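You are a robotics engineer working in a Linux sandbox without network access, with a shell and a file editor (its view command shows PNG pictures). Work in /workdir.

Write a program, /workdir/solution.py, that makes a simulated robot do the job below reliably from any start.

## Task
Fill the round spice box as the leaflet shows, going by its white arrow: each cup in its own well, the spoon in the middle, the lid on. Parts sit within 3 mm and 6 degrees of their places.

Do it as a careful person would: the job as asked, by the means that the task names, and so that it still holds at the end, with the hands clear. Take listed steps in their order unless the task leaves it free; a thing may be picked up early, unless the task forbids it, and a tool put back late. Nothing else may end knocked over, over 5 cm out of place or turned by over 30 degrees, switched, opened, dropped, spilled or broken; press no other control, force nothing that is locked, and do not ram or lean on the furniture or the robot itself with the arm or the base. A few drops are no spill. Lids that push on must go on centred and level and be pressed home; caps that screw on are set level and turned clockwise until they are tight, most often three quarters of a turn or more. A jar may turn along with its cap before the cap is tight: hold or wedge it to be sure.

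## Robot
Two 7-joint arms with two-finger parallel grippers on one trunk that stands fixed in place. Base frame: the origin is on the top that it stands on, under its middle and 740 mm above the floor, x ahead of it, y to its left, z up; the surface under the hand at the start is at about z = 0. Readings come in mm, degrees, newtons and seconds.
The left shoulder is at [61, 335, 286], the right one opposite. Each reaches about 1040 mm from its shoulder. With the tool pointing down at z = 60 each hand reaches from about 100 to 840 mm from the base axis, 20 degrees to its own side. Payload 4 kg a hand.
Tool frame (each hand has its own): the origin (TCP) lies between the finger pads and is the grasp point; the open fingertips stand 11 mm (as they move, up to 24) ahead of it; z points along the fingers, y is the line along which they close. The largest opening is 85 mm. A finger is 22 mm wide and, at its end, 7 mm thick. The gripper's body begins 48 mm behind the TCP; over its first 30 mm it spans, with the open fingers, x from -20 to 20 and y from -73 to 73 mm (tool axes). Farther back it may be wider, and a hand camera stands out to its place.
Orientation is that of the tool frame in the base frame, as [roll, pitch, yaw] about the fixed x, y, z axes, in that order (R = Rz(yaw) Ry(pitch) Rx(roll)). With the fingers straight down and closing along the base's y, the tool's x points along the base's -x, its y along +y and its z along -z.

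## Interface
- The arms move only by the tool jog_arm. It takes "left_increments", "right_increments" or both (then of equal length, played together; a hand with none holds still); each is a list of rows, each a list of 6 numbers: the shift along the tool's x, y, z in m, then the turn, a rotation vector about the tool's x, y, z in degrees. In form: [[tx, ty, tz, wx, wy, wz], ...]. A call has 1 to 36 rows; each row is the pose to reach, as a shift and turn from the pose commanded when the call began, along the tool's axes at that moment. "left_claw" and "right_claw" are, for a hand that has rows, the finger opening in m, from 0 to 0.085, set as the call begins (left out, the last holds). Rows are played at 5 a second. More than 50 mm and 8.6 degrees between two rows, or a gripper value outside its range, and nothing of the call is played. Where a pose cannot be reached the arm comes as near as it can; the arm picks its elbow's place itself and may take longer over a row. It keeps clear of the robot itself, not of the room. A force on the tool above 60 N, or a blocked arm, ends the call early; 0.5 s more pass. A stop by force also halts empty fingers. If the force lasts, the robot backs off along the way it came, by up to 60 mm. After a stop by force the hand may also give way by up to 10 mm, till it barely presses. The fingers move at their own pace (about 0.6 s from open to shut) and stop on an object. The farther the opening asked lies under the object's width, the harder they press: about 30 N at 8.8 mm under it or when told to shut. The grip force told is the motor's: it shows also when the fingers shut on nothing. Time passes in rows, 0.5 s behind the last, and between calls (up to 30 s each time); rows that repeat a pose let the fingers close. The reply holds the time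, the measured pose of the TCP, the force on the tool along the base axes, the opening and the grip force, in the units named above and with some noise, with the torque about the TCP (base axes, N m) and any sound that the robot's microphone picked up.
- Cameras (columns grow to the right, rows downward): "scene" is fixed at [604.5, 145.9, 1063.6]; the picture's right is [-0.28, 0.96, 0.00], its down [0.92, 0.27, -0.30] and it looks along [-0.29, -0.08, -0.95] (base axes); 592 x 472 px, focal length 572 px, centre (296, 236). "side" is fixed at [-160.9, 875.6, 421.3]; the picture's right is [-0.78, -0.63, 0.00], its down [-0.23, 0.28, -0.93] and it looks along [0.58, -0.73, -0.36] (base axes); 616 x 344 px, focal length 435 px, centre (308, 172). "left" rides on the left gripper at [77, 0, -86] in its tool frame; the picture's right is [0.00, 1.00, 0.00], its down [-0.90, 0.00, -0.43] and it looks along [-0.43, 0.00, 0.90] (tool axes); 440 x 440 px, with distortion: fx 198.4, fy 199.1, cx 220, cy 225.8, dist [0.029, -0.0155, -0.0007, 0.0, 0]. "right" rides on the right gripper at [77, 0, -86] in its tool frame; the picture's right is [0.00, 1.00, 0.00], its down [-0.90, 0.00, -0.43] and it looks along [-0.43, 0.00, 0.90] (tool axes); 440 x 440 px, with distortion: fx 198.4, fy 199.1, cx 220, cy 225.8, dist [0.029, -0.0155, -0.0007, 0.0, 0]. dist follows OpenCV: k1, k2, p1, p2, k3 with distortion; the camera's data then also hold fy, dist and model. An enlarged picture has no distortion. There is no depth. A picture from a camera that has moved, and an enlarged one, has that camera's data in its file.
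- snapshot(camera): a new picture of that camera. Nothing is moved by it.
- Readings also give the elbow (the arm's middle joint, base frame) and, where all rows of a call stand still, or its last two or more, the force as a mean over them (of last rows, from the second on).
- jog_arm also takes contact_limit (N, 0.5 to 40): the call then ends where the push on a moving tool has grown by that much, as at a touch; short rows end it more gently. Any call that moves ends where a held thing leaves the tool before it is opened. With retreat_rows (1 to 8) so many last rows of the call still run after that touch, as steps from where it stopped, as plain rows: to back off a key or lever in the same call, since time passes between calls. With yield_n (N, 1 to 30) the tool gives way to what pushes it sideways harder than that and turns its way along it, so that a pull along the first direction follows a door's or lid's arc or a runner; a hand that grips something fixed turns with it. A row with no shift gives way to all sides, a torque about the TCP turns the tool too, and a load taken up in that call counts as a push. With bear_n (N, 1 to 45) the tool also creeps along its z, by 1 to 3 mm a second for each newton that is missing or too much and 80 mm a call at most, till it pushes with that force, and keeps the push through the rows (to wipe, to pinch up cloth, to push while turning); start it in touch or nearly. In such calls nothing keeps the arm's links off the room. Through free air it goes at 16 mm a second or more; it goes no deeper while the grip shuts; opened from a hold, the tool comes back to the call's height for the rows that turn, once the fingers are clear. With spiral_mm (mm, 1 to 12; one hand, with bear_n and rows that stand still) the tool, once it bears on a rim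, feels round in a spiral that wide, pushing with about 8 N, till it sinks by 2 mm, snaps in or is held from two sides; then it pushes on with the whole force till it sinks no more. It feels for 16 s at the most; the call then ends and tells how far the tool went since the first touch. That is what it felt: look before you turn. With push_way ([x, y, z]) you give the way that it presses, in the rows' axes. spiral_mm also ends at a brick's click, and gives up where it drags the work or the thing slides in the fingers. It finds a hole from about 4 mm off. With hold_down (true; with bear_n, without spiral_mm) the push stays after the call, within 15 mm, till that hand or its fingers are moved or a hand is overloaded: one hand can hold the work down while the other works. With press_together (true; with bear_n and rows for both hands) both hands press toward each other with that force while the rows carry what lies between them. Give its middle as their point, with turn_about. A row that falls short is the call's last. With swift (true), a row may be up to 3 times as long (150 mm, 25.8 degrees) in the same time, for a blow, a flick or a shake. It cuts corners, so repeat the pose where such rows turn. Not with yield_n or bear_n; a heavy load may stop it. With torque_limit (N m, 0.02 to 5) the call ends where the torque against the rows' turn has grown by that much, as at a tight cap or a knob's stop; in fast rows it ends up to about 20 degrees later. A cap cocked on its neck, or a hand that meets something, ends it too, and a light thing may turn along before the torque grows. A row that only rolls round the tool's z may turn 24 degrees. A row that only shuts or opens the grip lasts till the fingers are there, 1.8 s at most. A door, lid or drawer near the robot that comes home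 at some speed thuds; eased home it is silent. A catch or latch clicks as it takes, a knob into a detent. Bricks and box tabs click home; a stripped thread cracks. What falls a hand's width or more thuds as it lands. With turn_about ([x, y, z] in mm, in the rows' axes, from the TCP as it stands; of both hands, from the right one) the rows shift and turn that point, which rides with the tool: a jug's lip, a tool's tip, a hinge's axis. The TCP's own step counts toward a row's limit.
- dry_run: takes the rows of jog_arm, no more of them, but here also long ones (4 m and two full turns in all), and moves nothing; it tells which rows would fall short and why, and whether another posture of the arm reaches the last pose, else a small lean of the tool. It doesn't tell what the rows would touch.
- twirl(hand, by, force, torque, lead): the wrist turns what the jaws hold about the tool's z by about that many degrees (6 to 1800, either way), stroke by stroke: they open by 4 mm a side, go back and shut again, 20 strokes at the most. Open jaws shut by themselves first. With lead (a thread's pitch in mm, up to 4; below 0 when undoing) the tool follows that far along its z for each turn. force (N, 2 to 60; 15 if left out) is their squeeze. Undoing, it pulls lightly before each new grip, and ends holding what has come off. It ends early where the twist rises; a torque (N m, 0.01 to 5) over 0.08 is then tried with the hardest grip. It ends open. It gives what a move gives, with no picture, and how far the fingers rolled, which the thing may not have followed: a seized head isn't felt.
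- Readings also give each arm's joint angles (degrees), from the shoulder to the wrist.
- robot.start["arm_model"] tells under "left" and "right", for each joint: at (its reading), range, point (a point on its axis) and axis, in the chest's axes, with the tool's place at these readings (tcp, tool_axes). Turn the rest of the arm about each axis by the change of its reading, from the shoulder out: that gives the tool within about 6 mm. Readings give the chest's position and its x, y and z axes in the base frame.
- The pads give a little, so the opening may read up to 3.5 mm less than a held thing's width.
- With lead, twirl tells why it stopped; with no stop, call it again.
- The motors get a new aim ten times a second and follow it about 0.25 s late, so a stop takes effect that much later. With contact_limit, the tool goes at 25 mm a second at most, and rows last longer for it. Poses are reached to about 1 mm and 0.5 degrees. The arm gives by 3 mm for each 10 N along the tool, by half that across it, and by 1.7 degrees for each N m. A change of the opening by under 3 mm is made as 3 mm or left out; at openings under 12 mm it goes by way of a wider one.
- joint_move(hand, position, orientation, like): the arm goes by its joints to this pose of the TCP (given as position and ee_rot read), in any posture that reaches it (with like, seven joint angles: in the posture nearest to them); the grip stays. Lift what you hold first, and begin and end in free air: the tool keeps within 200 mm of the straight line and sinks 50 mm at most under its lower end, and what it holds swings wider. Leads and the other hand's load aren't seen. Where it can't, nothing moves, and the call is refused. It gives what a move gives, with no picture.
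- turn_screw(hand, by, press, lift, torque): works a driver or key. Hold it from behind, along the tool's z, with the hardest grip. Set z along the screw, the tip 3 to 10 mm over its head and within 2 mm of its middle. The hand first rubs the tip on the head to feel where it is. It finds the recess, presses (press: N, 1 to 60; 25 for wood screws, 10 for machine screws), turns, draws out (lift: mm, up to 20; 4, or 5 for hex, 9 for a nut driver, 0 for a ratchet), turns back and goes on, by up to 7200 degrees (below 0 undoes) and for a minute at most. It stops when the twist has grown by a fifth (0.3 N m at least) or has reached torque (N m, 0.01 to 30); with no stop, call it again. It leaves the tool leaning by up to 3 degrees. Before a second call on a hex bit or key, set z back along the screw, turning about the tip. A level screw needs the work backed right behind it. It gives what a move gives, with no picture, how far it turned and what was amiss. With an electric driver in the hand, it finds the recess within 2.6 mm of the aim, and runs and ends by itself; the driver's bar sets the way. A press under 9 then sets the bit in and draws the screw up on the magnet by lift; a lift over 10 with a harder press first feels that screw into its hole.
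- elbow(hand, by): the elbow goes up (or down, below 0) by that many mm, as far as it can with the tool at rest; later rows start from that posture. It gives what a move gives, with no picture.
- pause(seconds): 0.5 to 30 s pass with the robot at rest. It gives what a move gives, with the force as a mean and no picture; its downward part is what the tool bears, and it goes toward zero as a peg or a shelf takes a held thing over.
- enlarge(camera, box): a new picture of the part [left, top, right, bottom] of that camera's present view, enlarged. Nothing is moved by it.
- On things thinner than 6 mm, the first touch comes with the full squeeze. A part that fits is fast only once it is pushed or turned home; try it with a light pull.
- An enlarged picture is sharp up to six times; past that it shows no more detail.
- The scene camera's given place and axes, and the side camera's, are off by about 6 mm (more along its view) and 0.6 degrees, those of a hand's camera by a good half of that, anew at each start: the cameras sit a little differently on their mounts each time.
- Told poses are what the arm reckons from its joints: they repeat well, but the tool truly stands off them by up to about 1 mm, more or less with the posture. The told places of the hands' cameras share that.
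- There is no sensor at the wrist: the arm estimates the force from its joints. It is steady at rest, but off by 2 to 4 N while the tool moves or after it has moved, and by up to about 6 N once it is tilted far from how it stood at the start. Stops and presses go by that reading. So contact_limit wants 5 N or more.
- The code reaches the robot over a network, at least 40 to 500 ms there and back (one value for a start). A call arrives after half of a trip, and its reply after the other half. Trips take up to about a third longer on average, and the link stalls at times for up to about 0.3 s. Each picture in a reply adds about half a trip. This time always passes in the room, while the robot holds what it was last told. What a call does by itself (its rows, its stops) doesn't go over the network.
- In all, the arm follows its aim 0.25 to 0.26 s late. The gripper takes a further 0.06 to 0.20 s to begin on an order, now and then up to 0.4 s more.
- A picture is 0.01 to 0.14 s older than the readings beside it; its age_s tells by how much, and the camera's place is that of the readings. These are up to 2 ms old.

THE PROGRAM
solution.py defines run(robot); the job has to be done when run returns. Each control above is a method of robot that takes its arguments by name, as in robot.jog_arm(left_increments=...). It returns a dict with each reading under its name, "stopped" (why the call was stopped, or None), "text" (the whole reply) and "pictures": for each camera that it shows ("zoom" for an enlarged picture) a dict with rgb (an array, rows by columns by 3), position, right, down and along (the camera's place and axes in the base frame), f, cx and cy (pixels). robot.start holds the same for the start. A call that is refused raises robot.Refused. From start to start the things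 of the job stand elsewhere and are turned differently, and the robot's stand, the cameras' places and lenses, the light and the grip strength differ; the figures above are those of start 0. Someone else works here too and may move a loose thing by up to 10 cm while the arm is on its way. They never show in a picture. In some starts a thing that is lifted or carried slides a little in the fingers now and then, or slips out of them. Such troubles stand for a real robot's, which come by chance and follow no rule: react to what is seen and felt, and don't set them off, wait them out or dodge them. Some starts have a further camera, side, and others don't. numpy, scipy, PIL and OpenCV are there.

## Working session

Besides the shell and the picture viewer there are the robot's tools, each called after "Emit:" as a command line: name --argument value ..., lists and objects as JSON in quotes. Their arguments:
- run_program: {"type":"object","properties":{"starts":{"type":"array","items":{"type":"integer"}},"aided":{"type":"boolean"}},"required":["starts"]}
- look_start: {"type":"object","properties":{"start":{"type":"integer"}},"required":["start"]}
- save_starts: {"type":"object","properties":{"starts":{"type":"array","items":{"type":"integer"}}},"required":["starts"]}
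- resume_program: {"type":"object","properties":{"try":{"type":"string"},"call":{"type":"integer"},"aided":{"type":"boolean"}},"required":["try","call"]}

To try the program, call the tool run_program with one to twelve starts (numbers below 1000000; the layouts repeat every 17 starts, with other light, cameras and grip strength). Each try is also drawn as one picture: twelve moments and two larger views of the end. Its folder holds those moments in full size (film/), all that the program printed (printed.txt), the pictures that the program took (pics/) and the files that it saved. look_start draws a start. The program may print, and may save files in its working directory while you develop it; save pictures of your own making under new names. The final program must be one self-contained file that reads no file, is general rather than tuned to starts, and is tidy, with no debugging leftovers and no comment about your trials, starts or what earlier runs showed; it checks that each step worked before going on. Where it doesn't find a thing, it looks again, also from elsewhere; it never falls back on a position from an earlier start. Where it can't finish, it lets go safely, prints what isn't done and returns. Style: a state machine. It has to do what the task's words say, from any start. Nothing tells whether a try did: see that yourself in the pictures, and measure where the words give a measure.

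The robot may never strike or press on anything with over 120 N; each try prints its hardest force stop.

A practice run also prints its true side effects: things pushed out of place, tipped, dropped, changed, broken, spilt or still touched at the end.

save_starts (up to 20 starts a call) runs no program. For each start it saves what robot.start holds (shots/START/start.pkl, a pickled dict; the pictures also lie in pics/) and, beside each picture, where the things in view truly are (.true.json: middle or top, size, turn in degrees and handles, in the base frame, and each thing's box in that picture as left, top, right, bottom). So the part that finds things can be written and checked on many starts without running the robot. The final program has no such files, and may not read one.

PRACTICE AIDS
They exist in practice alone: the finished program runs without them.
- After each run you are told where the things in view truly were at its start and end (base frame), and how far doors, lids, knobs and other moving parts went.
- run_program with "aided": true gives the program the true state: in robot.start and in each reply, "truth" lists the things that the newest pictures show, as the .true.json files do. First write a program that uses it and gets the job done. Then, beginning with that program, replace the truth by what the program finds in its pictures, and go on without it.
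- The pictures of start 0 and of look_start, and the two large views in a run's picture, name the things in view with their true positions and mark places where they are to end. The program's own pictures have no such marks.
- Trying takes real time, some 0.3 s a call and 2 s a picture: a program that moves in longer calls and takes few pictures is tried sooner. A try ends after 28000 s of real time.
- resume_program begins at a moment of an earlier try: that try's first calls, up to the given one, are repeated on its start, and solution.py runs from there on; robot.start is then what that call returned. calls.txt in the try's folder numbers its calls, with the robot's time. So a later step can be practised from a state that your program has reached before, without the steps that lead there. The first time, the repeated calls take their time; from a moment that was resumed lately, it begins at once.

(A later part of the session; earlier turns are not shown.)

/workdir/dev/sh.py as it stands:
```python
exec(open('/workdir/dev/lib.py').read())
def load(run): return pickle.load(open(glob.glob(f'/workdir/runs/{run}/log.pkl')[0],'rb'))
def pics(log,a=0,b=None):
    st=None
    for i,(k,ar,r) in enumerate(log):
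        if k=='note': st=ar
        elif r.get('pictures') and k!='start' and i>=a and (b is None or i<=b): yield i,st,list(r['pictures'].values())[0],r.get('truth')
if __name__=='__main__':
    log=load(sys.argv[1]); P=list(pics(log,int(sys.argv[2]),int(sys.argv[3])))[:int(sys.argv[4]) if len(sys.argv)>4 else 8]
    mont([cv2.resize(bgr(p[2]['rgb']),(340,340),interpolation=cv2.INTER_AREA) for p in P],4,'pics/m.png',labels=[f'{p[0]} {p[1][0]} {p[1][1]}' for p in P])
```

```bash
cd /workdir; cat src/14_plan.py src/40_hand.py
```

```text
# ---------------------------------------------------------------- motion planning

def spread(start, end, count):
    """Evenly spaced steps from start to end, along a new next-to-last axis."""
    return start[..., None, :] + np.linspace(0, 1, count)[:, None] * (end - start)[..., None, :]


def through(corners, count):
    """Steps along straight pieces through the corners (next-to-last axis), the first corner left out."""
    steps = spread(corners[..., :-1, :], corners[..., 1:, :], count + 1)[..., 1:, :]
    return steps.reshape(corners.shape[:-2] + (-1, corners.shape[-1]))


def pose_axes(pose):
    """A pose is (x, y, z, yaw, lean)."""
    return tool_axes(pose[..., 3], pose[..., 4])


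def shifted(pose, shift):
    return pose + np.concatenate([shift, np.zeros(np.shape(shift)[:-1] + (2,))], -1)


class Planner:
    """Finds clear postures and paths for one arm among given obstacles."""

    def __init__(self, arm, obstacles):
        self.arm, self.obstacles = arm, obstacles
        self.random = np.random.default_rng()

    def hand_cost(self, poses, width):
        """Crowding of the hand alone along paths of poses."""
        balls = placed(np.concatenate(hand_parts(width)), poses[..., :3], pose_axes(poses))
        return crowding(gaps(self.obstacles + [column(self.arm.base, 54, 230)], balls).min(-2))

    def arm_cost(self, joints, width, load=None):
        """Crowding of the arm, with the hand's load, along paths of postures, and nearness to the joint limits."""
        tcp, tool, points, _ = self.arm.forward(joints)
        hand, links = placed(np.concatenate(hand_parts(width)), tcp, tool), link_balls(points)
        if load is not None:
            hand = np.concatenate([hand, placed(load, tcp, tool)], -2)
        outer = np.concatenate([hand, links[..., 9:, :]], -2)
        upper = links[..., None, :4, :]
        own = (length(outer[..., -15:, None, :3] - upper[..., :3]) - outer[..., -15:, None, 3] - upper[..., 3]).min((-1, -2))
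        gap = np.concatenate([gaps(self.obstacles, np.concatenate([links[..., 1:, :], hand], -2)),
                              gaps([column(self.arm.base, 54, 230), rod(*self.arm.points[[1, 1]], 70)], outer),
                              own[..., None]], -1)
        slack = self.arm.slack(joints).min(-1)
        return crowding(gap.min(-2)) + crowding(slack[..., None] - 3)

    def postures(self, poses, width):
        """For each usable way to hold each pose: the pose's index, the joint angles and a cost."""
        index, swivel, flip = (a.ravel() for a in np.meshgrid(np.arange(len(poses)), (0, -20, 20, -45, 45), (1, -1)))
        joints, miss = self.arm.posture(poses[index, :3], pose_axes(poses[index]), swivel, flip)
        usable = (miss < 0.5) & (self.arm.slack(joints) > 4) & (np.abs(joints[:, 3]) > 22)
        index, swivel, joints = index[usable], swivel[usable], joints[usable]
        if not len(index):
            return index, joints, np.zeros(0)
        cost = self.arm_cost(joints[:, None], width) + 0.15 * np.abs(swivel) + 10 * np.exp(-np.abs(joints[:, 5]) / 12)
        order = np.argsort(cost)[:np.sum(cost < BLOCKED)]
        return index[order], joints[order], cost[order]

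    def track(self, joints, poses):
        """The postures that the arm takes along paths of poses, and a cost for falling short or whipping round."""
        taken, worst, axes = [joints], 0, pose_axes(poses)
        for k in range(poses.shape[-2]):
            joints, miss = self.arm.follow(joints, poses[..., k, :3], axes[..., k, :, :])
            worst = np.maximum(worst, miss)
            taken.append(joints)
        taken = np.stack(taken, -2)
        travel = np.abs(np.diff(taken, axis=-2))
        stretched = np.abs(taken[..., 3]).min(-1) < 18
        whipping = np.maximum(travel[..., :6].max((-1, -2)) - 12, 0)
        return taken, BLOCKED * ((worst > 2.0) | stretched) + 0.03 * travel.sum((-1, -2)) + 4 * whipping

    def search(self, start, end, scatter, cost_of, good=60.0):
        """Corners of the cheapest path found from start to end: straight if that is good, else by two detour points."""
        best = spread(start, end, 4)
        best_cost = cost_of(best[None])[0]
        if best_cost < good:
            return best[[0, 3]], best_cost
        for scale in (0.5, 1.0, 1.5, 1.0, 0.6, 1.5, 1.0, 0.5):
            tries = np.repeat(best[None], 90, 0)
            noise = self.random.normal(size=(90, 3, len(start))) * scatter * scale * self.random.random((90, 1, 1))
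            tries[:, 1:3] += noise[:, :2] + noise[:, 2:]
            costs = cost_of(tries)
            if costs.min() < best_cost:
                best, best_cost = tries[costs.argmin()], costs.min()
            if best_cost < 2 * good:
                break
        return best, best_cost

    def joint_path(self, start, end, width):
        """Postures to pass through with the empty hand, or None."""
        ends = self.arm_cost(np.array([start, end])[:, None], width)

        def cost_of(corners):
            steps = through(corners, 10)
            if ends[0] >= BLOCKED:
                steps = steps[:, 4:]
            return self.arm_cost(steps, width) - ends[ends < BLOCKED].sum() + 0.02 * np.abs(np.diff(corners, axis=1)).sum((1, 2))

        corners, cost = self.search(start, end, np.array([25, 20, 20, 20, 15, 20, 15.0]), cost_of, good=25.0)
        return corners[1:] if cost + ends[ends < BLOCKED].sum() < BLOCKED else None

    def carry_cost(self, joints, corners, part, drop, steps=24):
        """Cost of carrying a part through the corners and of lowering it by `drop` at the last one."""
        taken, cost = self.track(joints, through(corners, steps // (corners.shape[1] - 1)))
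        cost = cost + self.arm_cost(taken[:, 1:], part.kind.width, part.kind.load(corners[0, 0, 4]))
        last = corners[:, -1]
        taken, lowering = self.track(taken[:, -1], spread(last, shifted(last, -drop * UP), 4)[:, 1:])
        return cost + lowering + self.arm_cost(taken, part.kind.release)

    def carry(self, joints, starts, costs, part, goal):
        """The best way to bring a part over its goal from any of the lifted starts: index, corners and cost."""
        kind, lean = part.kind, starts[0, 4]
        drop = kind.carry_height - goal.foot[2]
        if kind.round:
            yaws = np.arange(0.0, 360.0, 12.0)
        else:
            yaws = np.unique(np.round(wrapped(starts[:, 3] + goal.yaw - part.yaw), 2))
        ends = goal.grasps(yaws, lean)
        end_costs = self.hand_cost(spread(ends, shifted(ends, drop * UP), 3), kind.release)
        reached = np.isin(np.arange(len(ends)), self.postures(ends, kind.release)[0])
        pairs = []
        for i, start in enumerate(starts):
            swing = wrapped(bearing(goal.foot - self.arm.base) - bearing(start[:3] - self.arm.base))
            for j in np.flatnonzero(reached & (end_costs < BLOCKED)):
                if kind.round or abs(wrapped(yaws[j] - start[3] - goal.yaw + part.yaw)) < 0.1:
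                    for roll in wrapped(yaws[j] - start[3] - swing) + np.array([-360, 0, 360]):
                        if abs(roll) < 300:
                            pairs.append((costs[i] + end_costs[j] + 0.06 * abs(roll), i, j, start[3] + swing + roll))
        if not pairs:
            return 0, None, np.inf
        pairs = np.array(sorted(pairs))
        pairs = pairs[np.unique(np.linspace(0, 1, 130) ** 2.5 * (len(pairs) - 1) // 1 + np.arange(130)).astype(int) % len(pairs)]
        index = pairs[:, 1].astype(int)
        ends = shifted(ends[pairs[:, 2].astype(int)], drop * UP)
        ends[:, 3] = pairs[:, 3]
        corners = np.stack([starts[index], ends], 1)
        totals = costs[index] + self.carry_cost(joints[index], corners, part, drop)
        order = np.argsort(totals)
        best = index[order[0]], corners[order[0]], totals[order[0]]
        for k in order[[0, len(order) // 8, len(order) // 3]] if best[2] >= BLOCKED else ():
            def cost_of(tries):
                tries[..., 2] = np.maximum(tries[..., 2], corners[k, :, 2].min())
                return self.carry_cost(np.repeat(joints[index[k]][None], len(tries), 0), tries, part, drop)

            found, cost = self.search(*corners[k], np.array([70, 70, 60, 30, 0.0]), cost_of, good=80.0)
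            if cost + costs[index[k]] < best[2]:
                best = index[k], found, cost + costs[index[k]]
            if best[2] < BLOCKED:
                break
        return best

    def skirt(self, joints, corners, cost, part, goal, hazard):
        """A way with the same ends that passes over less, if there is one. `hazard` rates the ground under given points."""
        middle, half = corners[[0, -1], :2].mean(0), 200 + length((corners[-1] - corners[0])[:2]) / 2
        ticks = np.arange(-half, half + 10, 5.0)
        ground = hazard(np.stack([*np.meshgrid(middle[0] + ticks, middle[1] + ticks, indexing="ij"), np.zeros((len(ticks),) * 2)], -1))

        def exposure(starts, ends):
            cells = np.clip((spread(starts, ends, 40) - middle + half) / 5 + 0.5, 0, len(ticks) - 1).astype(int)
            return length(ends - starts) * (0.08 + ground[cells[..., 0], cells[..., 1]].mean(-1)) + 4

        best = cost + exposure(corners[:-1, :2], corners[1:, :2]).sum(), corners
        for _ in range(6):
            nodes = np.concatenate([corners[[0, -1], :2], middle + self.random.uniform(-half, half, (160, 2))])
            totals, before = dijkstra(exposure(nodes[:, None], nodes[None]), indices=1, return_predecessors=True)
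            path = [0]
            while path[-1] != 1:
                path.append(before[path[-1]])
            gone = np.cumsum(np.append(0, length(np.diff(nodes[path], axis=0)) + 1e-6))
            way = np.column_stack([nodes[path], corners[0, 2:] + np.outer(gone / gone[-1], (corners[-1] - corners[0])[2:])])
            if totals[0] < best[0]:
                total = totals[0] + self.carry_cost(joints[None], way[None], part, part.kind.carry_height - goal.foot[2], 48)[0]
                best = min(best, (total, way), key=lambda option: option[0])
        return best[1]

    def pick(self, part, goal, lean, posture, shunned):
        """The best grasp at this lean, for an arm now in this posture, from which the part can be brought to its goal, or None."""
        kind = part.kind
        grasps = part.grasps(part.grasp_yaws(), lean)
        grasps = grasps[(np.abs(grasps[:, 4]) < 70) & (np.abs(wrapped(grasps[:, 3:4] - np.array(shunned))) > 15).all(1)]
        hovers = shifted(grasps, -kind.hover * pose_axes(grasps)[..., 2])
        crowded = self.hand_cost(spread(hovers, grasps, 4), part.opening) if len(grasps) else np.zeros(0)
        clear = crowded < BLOCKED
        grasps, hovers, crowded = grasps[clear], hovers[clear], crowded[clear]
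        index, joints, _ = self.postures(hovers, part.opening) if clear.any() else ((), None, None)
        if not len(index):
            return None
        grasps, hovers, crowded = grasps[index], hovers[index], crowded[index]
        taken, costs = self.track(joints, spread(hovers, grasps, 5)[:, 1:])
        costs = costs + self.arm_cost(taken, part.opening) + 0.1 * np.abs(joints[:, 2]) + 0.03 * np.abs(joints - posture).sum(-1)
        lifts = np.stack([part.lifts(grasps[:, 3], lean, backward) for backward in (False, True)])
        count = 2 + int(abs(part.pitch) / 10)
        tracks = [self.track(taken[:, -1], through(lift, count)) for lift in lifts]
        resting = gaps(self.obstacles, placed(kind.balls, part.foot, part.axes))
        rising = Planner(self.arm, [obstacle for obstacle, gap in zip(self.obstacles, resting) if gap > 2])
        lifting = np.array([cost + rising.arm_cost(path[:, count:], kind.width, kind.load(lean)) + 10 * backward
                            for backward, (path, cost) in enumerate(tracks)])
        way, rows = lifting.argmin(0), np.arange(len(costs))
        lifts, costs = lifts[way, rows], costs + lifting[way, rows]
        lifted = np.array([path[:, -1] for path, _ in tracks])[way, rows]
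        order = np.argsort(costs)
        order = order[costs[order] < BLOCKED]
        order = order[np.sort(np.unique(index[order] * 2 + (joints[order, 5] > 0), return_index=True)[1])][:16]
        if not len(order):
            return None
        best, _, cost = self.carry(lifted[order], lifts[order, -1], costs[order], part, goal)
        k = order[best]
        return Pick(part, lean, joints[k], hovers[k], grasps[k], bool(way[k]), crowded[k], cost) if cost < BLOCKED else None


# ---------------------------------------------------------------- the robot

class Setback(Exception):
    """A step did not go as planned."""


class Rig:
    """The robot with its latest readings."""

    def __init__(self, robot):
        self.robot, self.readings = robot, robot.start
        self.hands = {name: Hand(self, name) for name in HANDS}

    def call(self, control, **arguments):
        try:
            reply = getattr(self.robot, control)(**arguments)
        except self.robot.Refused as refusal:
            raise Setback(f"{control} was refused: {refusal}") from refusal
        if "left_position" in reply:
            self.readings = reply
        return reply

    def other(self, hand):
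        return next(other for other in self.hands.values() if other is not hand)

    def nearest(self, points):
        return min(self.hands.values(), key=lambda hand: length(np.array(points) - hand.arm.base).sum())

    def survey(self, hand=None, picture=None):
        """A wide view from a hand's camera, or from the scene camera: a new one unless its picture is given."""
        camera = hand.name if hand else "scene"
        picture = picture or self.call("snapshot", camera=camera)["pictures"][camera]
        bodies = [balls for each in self.hands.values() for balls in each.silhouettes(each is hand)]
        return Survey(picture, hand.camera.mount if hand else np.zeros(6), hand.gripper() if hand else (), bodies + MAST_BALLS)


class Hand:
    """One arm with its gripper. It keeps track of the commanded pose, from which the rows of a jog count."""

    def __init__(self, rig, name):
        self.rig, self.name = rig, name
        self.arm = Arm(rig.readings["arm_model"][name], rig.readings["chest position"], rig.readings["chest axes"])
        self.aim = self.position, self.axes
        self.camera = View(rig.readings["pictures"][name]).carried(-self.position @ self.axes, self.axes.T)
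        self.calibrated = self.parked = False
        self.trouble = self.table_tone = None

    def reading(self, key):
        return np.array(self.rig.readings[f"{self.name}_{key}"], float)

    @property
    def position(self):
        return self.reading("position")

    @property
    def axes(self):
        return Rotation.from_euler("xyz", self.reading("ee_rot"), degrees=True).as_matrix()

    @property
    def joints(self):
        return self.reading("joint angles")

    @property
    def width(self):
        return float(np.clip(self.reading("width"), 0, 85))

    @property
    def pose(self):
        """The commanded pose as (x, y, z, yaw, lean)."""
        position, axes = self.aim
        return np.append(position, [bearing(axes[:, 1]) + 90, np.degrees(np.arctan2(axes[2, 0], -axes[2, 2]))])

    def arrive(self, position, axes, reply):
        """Notes where a move has ended; True if that is where it should."""
        miss, twist = length(self.position - position), length(self.axes - axes).max()
        self.parked, self.trouble = False, reply["stopped"] or f"the {self.name} arm fell short"
        exact = not reply["stopped"] and miss < 1.8 and twist < 0.015
        self.aim = (position, axes) if exact else (self.position, self.axes)
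        return not reply["stopped"] and miss < 8 and twist < 0.06

    def rows(self, poses):
        position, axes = self.aim
        turns = Rotation.from_matrix(axes.T @ pose_axes(poses)).as_rotvec(degrees=True)
        return {f"{self.name}_increments": np.column_stack([(poses[:, :3] - position) @ axes / 1000, turns]).tolist()}

    def jog(self, poses, opening=None, **options):
        if opening is not None:
            options[f"{self.name}_claw"] = opening / 1000
        reply = self.rig.call("jog_arm", **self.rows(poses), **options)
        return self.arrive(poses[-1, :3], pose_axes(poses[-1]), reply)

    def steps(self, corners, stride):
        """Rows from the commanded pose through the corners, easing in and out of each piece."""
        start, steps = self.pose, []
        corners = np.array(corners, float)
        corners[:, 3] -= 360 * np.round((corners[0, 3] - start[3]) / 360)
        for end in corners:
            count = int(np.ceil(max(length(end[:3] - start[:3]) / stride, length(end[3:] - start[3:]) / 6, 1)))
            shares = np.cumsum([0.5] + [1] * (count - 1) + [0.5]) / count if count > 1 else np.ones(1)
            steps.append(start + shares[:, None] * (end - start))
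            start = end
        return np.concatenate(steps + [[start, start]])

    def glide(self, corners, stride=22.0, opening=None):
        """Moves through free air."""
        steps = self.steps(corners, stride)
        for poses in np.array_split(steps, -(-len(steps) // 28)):
            if len(steps) > 14 and "would fall short" in self.rig.call("dry_run", **self.rows(poses))["text"]:
                raise Setback(f"the {self.name} arm cannot follow its path")
            if not self.jog(poses, opening):
                raise Setback(self.trouble)

    def feel(self, pose, stride=4.0, limit=9.0):
        """Moves straight to a pose, or until something is touched; True if nothing was."""
        stride = max(stride, length(pose[:3] - self.pose[:3]) / 30)
        return self.jog(self.steps([pose], stride), contact_limit=limit)

    def shift(self, vector):
        """Moves a short way without turning, however the tool stands."""
        position, axes = self.aim
        rows = [[*(share * vector @ axes / 1000), 0.0, 0.0, 0.0] for share in (0.1, 0.3, 0.5, 0.7, 0.9, 1, 1, 1)]
        self.arrive(position + vector, axes, self.rig.call("jog_arm", **{f"{self.name}_increments": rows}))

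    def spiral(self):
        """Bears down and feels round for the hole."""
        reply = self.rig.call("jog_arm", **self.rows(np.array([self.pose] * 4)), bear_n=9, spiral_mm=4,
                              push_way=(-UP @ self.axes).tolist())
        self.arrive(self.position, self.axes, reply)

    def set_opening(self, opening):
        self.jog(np.array([self.pose] * 4), opening)

    def swing(self, postures):
        """Goes through postures by the joints, in pieces that keep the tool near a straight line."""
        pieces = []
        for start, end in zip([self.joints, *postures], postures):
            for count in range(1, 7):
                stops = spread(start, end, count + 1)
                tcp = self.arm.forward(spread(stops[:-1], stops[1:], 9))[0]
                chords = spread(tcp[:, 0], tcp[:, -1], 9)
                if length(tcp - chords).max() < 90 and (chords[..., 2].min(1) - tcp[..., 2].min(1)).max() < 20:
                    break
            pieces.extend(stops[1:])
        for joints in pieces:
            position, axes = self.arm.forward(joints)[:2]
            orientation = Rotation.from_matrix(axes).as_euler("xyz", degrees=True)
            reply = self.rig.call("joint_move", hand=self.name, position=position.tolist(),
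                                  orientation=orientation.tolist(), like=joints.tolist())
            if not self.arrive(position, axes, reply):
                raise Setback(self.trouble)

    def obstacles(self):
        """This arm, as it stands, as obstacles for the other."""
        tcp, axes, points, _ = self.arm.forward(self.joints)
        shoulder, elbow, wrist = points[[1, 3, 5]]
        return [column(self.arm.base, 75, 360), rod(shoulder, elbow, 75), rod(elbow, wrist, 72),
                rod(wrist, tcp - 110 * axes[:, 2], 100), rod(tcp - 60 * axes[:, 2], tcp - 30 * axes[:, 2], 80)]

    def silhouettes(self, own_camera):
        """This arm as convex sets of balls that may hide the table from a camera."""
        links = link_balls(self.arm.forward(self.joints)[2])
        hand = [placed(balls, self.position, self.axes) for balls in hand_parts(self.width)[:5 if own_camera else None]]
        return hand + [links[i:i + 2] for i in range(len(links) - 1)] + [np.array([(*self.arm.base[:2], z, 46) for z in (46, 230)])]

    def gripper(self):
        return gripper_blocks(self.position, self.axes, self.width)

    def holds(self, kind):
        return abs(self.width - kind.width) < 4.5 and self.reading("gripper_force") > 4

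    def close_up(self, point, radius):
        """An enlarged view of what lies this far round a point."""
        window = self.camera.carried(self.position, self.axes).window(point, radius)
        return View(self.rig.call("enlarge", camera=self.name, box=window)["pictures"]["zoom"], self.camera.mount, self.gripper())
```

```bash
cd /workdir; cat src/50_bench.py dev/trace.py dev/rp.py dev/inj_drop.py
```

```text
# ---------------------------------------------------------------- what is known of the table

SCAN_RADIUS = 140.0


class Bench:
    """The table and the things on it, as last seen."""

    def __init__(self, rig):
        self.rig = rig
        self.box = self.leaflet = None            # each an origin and axes
        self.leaflet_seen_closely = False
        self.wells = self.spoon_turn = None       # as read from the leaflet
        self.loose, self.seated = {}, []
        self.last_places = {}                     # of the parts that were lost
        self.scanned = {}                         # the places scanned for each part that fell
        self.mirages, self.clutter = [], np.zeros((0, 3))
        self.table = np.concatenate([circle(210, 12, centre=hand.arm.base)[0][:, :2] for hand in rig.hands.values()])
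        x, y = np.meshgrid(*(np.arange(low, high, 30.0) for low, high in WORK_AREA.T))
        self.cells = np.column_stack([x.ravel(), y.ravel(), np.zeros(x.size)])
        self.times_seen, self.bare = np.zeros(len(self.cells)), np.zeros(len(self.cells), bool)

    def left_to_do(self):
        return [name for name in (*(self.wells or SPICES), "spoon", "lid") if name not in self.seated]

    def goal(self, name):
        origin, yaw = self.box[0], bearing(self.box[1][:, 0])
        if name == "lid":
            return Part(name, LID, origin + LEDGE_TOP * UP)
        if name == "spoon":
            return Part(name, SPOON, origin + SLOT_FLOOR * UP, yaw + self.spoon_turn)
        return Part(name, CUP, origin + WELL_RING * heading(yaw + WELL_ANGLES[self.wells.index(name)]) + WELL_FLOOR * UP)

    def filled(self):
        return [self.wells.index(name) for name in self.seated if name in SPICES]

    def contents(self):
        """The parts in the box, as obstacles."""
        return [obstacle for name in self.seated for obstacle in self.goal(name).obstacles()]

    def edges(self):
        """The table's outline as rows of outward normal and offset. It takes in all that is known to stand on it."""
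        feet = [part.foot for part in self.loose.values()] + [pose[0] for pose in (self.box, self.leaflet) if pose]
        points = np.concatenate([self.table] + [circle(150, 8, centre=foot)[0][:, :2] for foot in feet])
        return ConvexHull(points).equations * (1, 1, -1)

    def on_table(self, points, margin=0.0):
        edges = self.edges()
        return (points[..., :2] @ edges[:, :2].T < edges[:, 2] - margin).all(-1)

    def unexplained(self, points):
        """Those of the points that lie on the table and away from the box and the loose parts."""
        keep = self.on_table(points)
        for foot, radius in [(part.foot, 150 if part.kind is LID else 70) for part in self.loose.values()] + ([(self.box[0], 160)] if self.box else []):
            keep &= length((points - foot)[:, :2]) > radius
        return points[keep]

    def obstacles(self, but=None):
        """All that an arm has to keep clear of. Beyond the table's edges, except behind the robot, there may be walls."""
        found = [TABLE, *MAST, *self.neighbours(but)] + [wall((x, y, 0), offset) for x, y, offset in self.edges() if x > -0.5]
        found += [column(point, 18, 60) for point in self.unexplained(self.clutter)]
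        if self.box:
            found.append(column(self.box[0], BOX_RADIUS, BOX_TOP - 1))
        if self.leaflet:
            origin, axes = self.leaflet
            return found + [block(origin + SHEET_HEIGHT / 2 * axes[:, 1], axes, (SHEET_WIDTH / 2 + 8, SHEET_HEIGHT / 2 + 5, 12))]
        return found + [block((850, 0, 0), np.eye(3), (500, 1000, 270))]

    def look(self, hand=None, wanted=None, picture=None):
        """Takes in a wide view and gives the names of the parts that it shows."""
        view = self.rig.survey(hand, picture)
        if not view.useful:
            return []
        if hand:
            hand.table_tone = view.table_tone
        self.note_leaflet(view, hand)
        points = np.concatenate([self.table, table_points(view)])
        self.table = cv2.approxPolyDP(cv2.convexHull(np.float32(points)), 6, True)[:, 0]
        self.note_box(view, hand)
        self.times_seen += view.covers(self.cells)
        around = self.cells[:, None] + np.concatenate([circle(radius, 10)[0] for radius in (20, 45)])
        self.bare = np.where(view.sees(around).all(1), table_like(view.colours(around, view.tones)).all(1), self.bare)
        shown = self.note_parts(view, hand, wanted)
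        if not hand:
            self.clutter = self.unexplained(find_clutter(view))
        return shown

    def note_leaflet(self, view, hand):
        if not self.wells or (hand and not self.leaflet_seen_closely):
            found = find_leaflet(view)
            if found and found[2] > 0.45:
                if hand or not self.leaflet:
                    self.leaflet, self.leaflet_seen_closely = found[:2], hand is not None
                if not self.wells:
                    self.wells, self.spoon_turn = read_panel(view, *found[:2]) or (None, None)
        if self.leaflet:
            corners = np.array([(x * SHEET_WIDTH / 2, y * SHEET_HEIGHT, 0) for x in np.linspace(-1, 1, 5) for y in (0, 0.5, 1)])
            view.blank(np.column_stack([self.leaflet[0] + corners @ self.leaflet[1].T, np.full(len(corners), 4.0)]))

    def note_box(self, view, hand):
        found = find_box(view, self.filled(), self.contents())
        if found and found[2] > 0.5:
            if not self.box or length((found[0] - self.box[0])[:2]) > (4 if hand else 45) or length(found[1] - self.box[1]).max() > 0.1:
                self.box = at_height(found[0], 0), found[1]

    def track_box(self, view, obstacles):
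        """Measures the box near where it is thought to be; True if it is there."""
        origin, axes, share = fit_body([view], box_shape(self.filled()), *self.box, np.array([6, 6, 0.5, 0, 0, 3]),
                                       (8, 6, 4, 3, 2, 1.5), obstacles + self.contents())
        if share > 0.45:
            self.box = at_height(origin, 0), axes
        return share > 0.45

    def credit(self, part):
        """How far a sighting is to be believed at this place."""
        others = [other.foot for other in self.loose.values() if other.name != part.name and other.kind is CUP]
        if not self.on_table(part.foot) or (part.name == WHITE and any(length(part.foot - foot) < 44 for foot in others)):
            return 0.0
        in_box = self.box and length((part.foot - self.box[0])[:2]) < BOX_RADIUS
        return 0.65 ** (bool(in_box) + sum(name == part.name and length(foot - part.foot) < 25 for name, foot in self.mirages))

    def note_parts(self, view, hand, wanted):
        names = sorted(self.left_to_do(), key=lambda name: name == WHITE)
        found, shown = find_parts(view, names), []
        if wanted in self.last_places:
            found += [option for z in (2.0, 20.0, 38.0) for option in find_parts(view, [wanted], z)]
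        for name in names:
            options = sorted(((score * self.credit(part), part) for score, part in found if part.name == name), key=lambda o: -o[0])
            options, known = [part for score, part in options if score > LIKELY], self.loose.get(name)
            near = [part for part in options if known and length((part.foot - known.foot)[:2]) < 45]
            if near or (options and (not known or view.covers(known.foot))):
                shown.append(name)
                if not near or (hand and not known.pitch):
                    self.loose[name] = (near or options)[0]
        return shown

    def neighbours(self, name):
        """All other parts, as obstacles."""
        return self.contents() + [obstacle for other, part in self.loose.items() if other != name for obstacle in part.obstacles()]

    def note_bare_cup(self, name, place, views, table_tone):
        """Seeks a cup that does not show its spice, wherever there is room and support for it near this place."""
        steps, others = np.arange(-SCAN_RADIUS, SCAN_RADIUS, 4.0), self.neighbours(name)
        middles = place + [(x, y, z) for x in steps for y in steps for z in range(19, 62, 8) if np.hypot(x, y) < SCAN_RADIUS]
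        room = np.min([distance_to(obstacle, middles) for obstacle in (TABLE, column(self.box[0], BOX_RADIUS, WELL_FLOOR + 4), *others)], 0)
        part, share = find_bare_cup(views, name, middles[(room > 13) & (room < 33)], table_tone, others)
        if share > 0.5:
            self.loose[name] = max(part, part.reversed(), key=lambda part: openness(views, part, table_tone, others))

    def hazard(self, points):
        """How bad it is to carry a cup over these points: if it slips there, it may topple off what lies below."""
        def room(obstacles, z):
            return np.min([distance_to(obstacle, at_height(points, z)) for obstacle in obstacles], 0)

        over_part = np.exp(-np.maximum(room([*self.neighbours(None), *MAST], 12) - CUP_RADIUS, 0) / 4)
        over_box = length(points - self.box[0]) < BOX_RADIUS + CUP_RADIUS
        hemmed = (room(self.obstacles()[1:], 70) < 28) | (room(self.obstacles()[1:], 170) < 75) | ~self.on_table(points, 60)
        for hand in self.rig.hands.values():
            hemmed |= length(points - hand.arm.base) < 170
        return over_part + 0.25 * over_box + 3 * hemmed

    def resting_places(self, part):
        """Free places on the bare table, near a part, where it could be set down."""
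        cells = self.cells[self.bare]
        room = np.min([distance_to(obstacle, cells + 10 * UP) for obstacle in self.obstacles(part.name)[1:]], 0)
        for hand in self.rig.hands.values():
            room = np.minimum(room, length(cells - hand.arm.base) - 130)
        room -= length(part.kind.balls[:, :2]).max()
        costs = (length(cells - part.foot) - 4 * np.minimum(room, 110))[room > 55]
        return [Part(part.name, part.kind, cell, part.yaw) for cell in cells[room > 55][np.argsort(costs)[:25:8]]]

    def lose(self, name, place):
        """Forgets where a part is; it was last near this place."""
        self.loose.pop(name, None)
        self.last_places[name] = at_height(place, 0)
        self.times_seen[:] = 0

    def note_fall(self, name, place):
        self.lose(name, place)
        self.scanned[name] = []

    def doubt(self, name):
        """Forgets a sighting that a close look did not bear out."""
        part = self.loose.pop(name)
        self.mirages.append((name, part.foot))
        if part.toppled:
            self.note_fall(name, part.middle)
        elif name not in self.last_places:
            self.lose(name, part.foot)

    def open_cells(self):
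        """Which cells of the table a part can get to."""
        solid = MAST + [column(hand.arm.base, 60, 230) for hand in self.rig.hands.values()]
        if self.leaflet:
            yaw = bearing(self.leaflet[1][:, 1])
            solid.append(block(self.leaflet[0] + 280 * heading(yaw), turn_z(yaw), (300, SHEET_WIDTH / 2 + 60, 300)))
        return self.on_table(self.cells, 30) & np.all([distance_to(obstacle, self.cells + 40 * UP) > 15 for obstacle in solid], 0)

    def next_scan(self, name):
        """Where to scan for a fallen part: first where it fell, then the nearest ground that is neither bare nor scanned."""
        place, done = self.last_places[name], self.scanned[name]
        if done:
            cells = self.cells[self.open_cells() & ~self.bare & (length(self.cells[:, None] - done).min(1) > SCAN_RADIUS - 25)]
            weights = np.exp(-length(cells - place) / 100)
            if len(cells):
                place = cells[((length(cells[:, None] - cells) < SCAN_RADIUS - 25) @ weights).argmax()]
        done.append(place)
        return place

    def likely_places(self, name, random):
        """Points to look at for a thing, drawn by how likely it is to be there and how seldom they were seen."""
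        if name == "leaflet" and self.leaflet:
            return self.leaflet[0] + circle(PANEL_RADIUS + 20, 12, 20.0, PANEL)[0] @ self.leaflet[1].T
        tops, usable = at_height(self.cells, CUP_HEIGHT + 8), self.open_cells()
        known = np.array([part.foot for part in self.loose.values()] or [self.cells[usable].mean(0)])
        weights = 0.02 * np.exp(-length(self.cells[:, None] - known).min(1) / 100)
        if name in self.last_places:
            weights += np.exp(-length(self.cells - self.last_places[name]) / 50)
        weights *= usable * 0.05 ** np.minimum(self.times_seen, 4)
        return tops[random.choice(len(tops), 100, p=weights / weights.sum())]


# ---- development wrapper
import pickle, sys, time, traceback
np.set_printoptions(precision=1, suppress=True, linewidth=200)
LOG = []
OUT = open('out.txt', 'w')
_print = print
def dbg(*a): _print(*a, file=OUT, flush=True)
def print(*a): dbg('!!', *a); _print(*a)
class Recorder:
    def __init__(self, robot):
        self._r = robot; self.start = robot.start; self.Refused = robot.Refused
        LOG.append(('start', {}, robot.start))
    def __getattr__(self, name):
        def f(**k):
            r = getattr(self._r, name)(**k)
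            LOG.append((name, k, r))
            if name in ('jog_arm', 'joint_move') and r['stopped'] and 'as much as was asked' not in r['stopped']: dbg('   #', len(LOG)-1, name, 'stopped:', r['stopped'])
            return r
        return f
KINDS = [k for k, v in list(globals().items()) if isinstance(v, Kind)]
def traced(state):
    f = getattr(Job, state.value, None)
    if f is None: return
    def g(self):
        t = time.process_time(); n = len(LOG)
        b = copy(self.bench); b.rig = None
        extra = {k: v for k, v in pickle.loads(pickle.dumps({**b.__dict__, 'loose': {}})).items()} if state in (State.APPROACH, State.CARRY, State.SET_DOWN) else {}
        pack = lambda p: p and (p.name, [k for k in KINDS if globals()[k] is p.kind][0], p.foot, p.yaw, p.pitch)
        LOG.append(('note', (state.value, self.wanted, self.hand and self.hand.name, dict(readings=self.rig.readings, box=self.bench.box,
                    loose={k: (p.foot, p.yaw) for k, p in self.bench.loose.items()}, mounts={k: h.camera.mount for k, h in self.rig.hands.items()}, table=self.bench.table, bench=extra,
                    parts=[pack(p) for p in self.bench.loose.values()], held=pack(self.held), grip=self.grip, shunned=list(self.shunned))), {}))
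        try: return f(self)
        finally:
            x = ''
            if state is State.APPROACH and self.pick: x = f'{self.pick.grasp} lean {self.pick.lean:.0f} {[k for k in KINDS if globals()[k] is self.pick.part.kind][0]} crowd {self.pick.crowding:.0f} cost {self.pick.cost:.0f}'
            if state is State.INSPECT and self.wanted in self.bench.loose: p = self.bench.loose[self.wanted]; x = f'{p.foot} yaw {p.yaw:.0f} pitch {p.pitch:.0f}'
            if state is State.SCAN and self.wanted in self.bench.loose: p = self.bench.loose[self.wanted]; x = f'middle {p.middle} yaw {p.yaw:.0f} pitch {p.pitch:.0f}'
            if state is State.SEAT: x = f'{self.hand.position - self.seat_pose[:3]} w {self.hand.width}'
            if state is State.SURVEY: x = f'wells {self.bench.wells} missing {[n for n in self.bench.left_to_do() if n not in self.bench.loose]}'
            if state is State.CALIBRATE: x = f'{np.round(self.hand.camera.mount, 2).tolist()} {self.bench.box[0]}'
            if state is not State.CHOOSE: dbg(f'{n} t={self.rig.readings["clock"]:.0f} cpu={time.process_time()-t:.1f} {self.wanted} {state.value} {x}')
    setattr(Job, state.value, g)
for s in State: traced(s)
_fit = fit_body
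def fit_body(view, shape, origin, axes, *a, **k):
    o, ax, q = _fit(view, shape, origin, axes, *a, **k)
    who = sys._getframe(1).f_code.co_name
    if who in ('measure', 'align', 'track_box') and not (who == 'measure' and a[1][0] != 4):
        dbg(f'      {who} at {o} d={o-origin} rot={Rotation.from_matrix(ax @ axes.T).as_rotvec(degrees=True)} share={q:.2f}')
    return o, ax, q
_ftc, _open = find_bare_cup, openness
def find_bare_cup(*a):
    p, q = _ftc(*a); dbg(f'      toppled {p.middle} yaw {p.yaw:.0f} pitch {p.pitch:.0f} share {q:.2f}'); return p, q
def openness(v, p, *a):
    q = _open(v, p, *a); dbg(f'      openness yaw {p.yaw:.0f}: {q:.2f}'); return q
def run(robot):
    try:
        if 'inject' in globals(): inject()
        Job(Recorder(robot)).run()
    except Exception:
        print(traceback.format_exc()[-900:])
    finally: pickle.dump(LOG, open('log.pkl', 'wb'))
exec(open('/workdir/dev/sh.py').read().split("if __name__")[0])
import time
class Fake:
    Refused=Exception
    def __init__(s,st): s.start=st
def replay(log,a=0,b=10**6):
    """yields (index, state note, view, truth, rig) for each picture"""
    rig=Rig(Fake(log[0][2])); st=None
    if a==0:
        for c in ('scene','left','right'): yield 0,None,rig.survey(rig.hands.get(c),log[0][2]['pictures'][c]),log[0][2].get('truth'),rig
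    for i,(k,ar,r) in enumerate(log):
        if k=='note': st=ar
        elif k!='start':
            if 'left_position' in r: rig.readings=r
            if a<=i<=b and k in('snapshot','enlarge'):
                h=rig.hands.get(ar['camera'])
                if h and len(st)>3: h.camera.remount(st[3]['mounts'][h.name])
                yield i,st,(rig.survey(h,r['pictures'][ar['camera']]) if k=='snapshot' else View(r['pictures']['zoom'],h.camera.mount if h else np.zeros(6),h.gripper() if h else ())),r.get('truth'),rig
def job_at(log,i):
    """rebuilds the Job as it was at note i"""
    st=log[i][1]; d=st[3]; j=Job(Fake(log[0][2])); j.rig.readings=d['readings']
    for n,h in j.rig.hands.items(): h.camera.remount(d['mounts'][n]); h.aim=(h.position,h.axes); h.parked=True
    j.bench.__dict__.update({k:v for k,v in d['bench'].items() if k!='rig'})
    un=lambda p: p and Part(p[0],globals()[p[1]],*p[2:])
    j.bench.loose={p[0]:un(p) for p in d['parts']}; j.held=un(d['held']); j.grip=d['grip']; j.shunned=d['shunned']; j.wanted=st[1]; j.hand=j.rig.hands[st[2]]
    return j

def inject():
    """Drops parts, each once, at a random place on the way that was planned."""
    rng = np.random.default_rng(); done = set(); bring = Job.bring
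    def dropping(self, goals):
        if self.wanted in done or self.held.toppled or self.wanted not in WHICH: return bring(self, goals)
        done.add(self.wanted); hand = self.hand
        def cut(corners, **k):
            del hand.glide
            steps = hand.steps(corners, 22.0)[:-2]; k = rng.integers(1, len(steps))
            for poses in np.array_split(np.vstack([steps[:k], steps[k - 1:k]]), -(-(k + 1) // 28)):
                if not hand.jog(poses): raise Setback(hand.trouble)
            hand.set_opening(self.held.kind.release)
            r = self.rig.call('snapshot', camera='scene'); r2 = self.rig.call('snapshot', camera=hand.name)
            key = {'spoon': 'spice spoon', 'lid': 'clear lid'}.get(self.wanted, self.wanted + ' cup')
            t = [t for t in r.get('truth', []) + r2.get('truth', []) if t['name'] == key][-1:]
            raise Setback(f'DROP {k}/{len(steps)} ' + ' '.join(f"{t['centre']} tilt {t.get('tilt')}" for t in t))
        hand.glide = cut
        try: return bring(self, goals)
        finally: hand.__dict__.pop('glide', None)
    Job.bring = dropping
WHICH = [*SPICES, 'spoon', 'lid']
```

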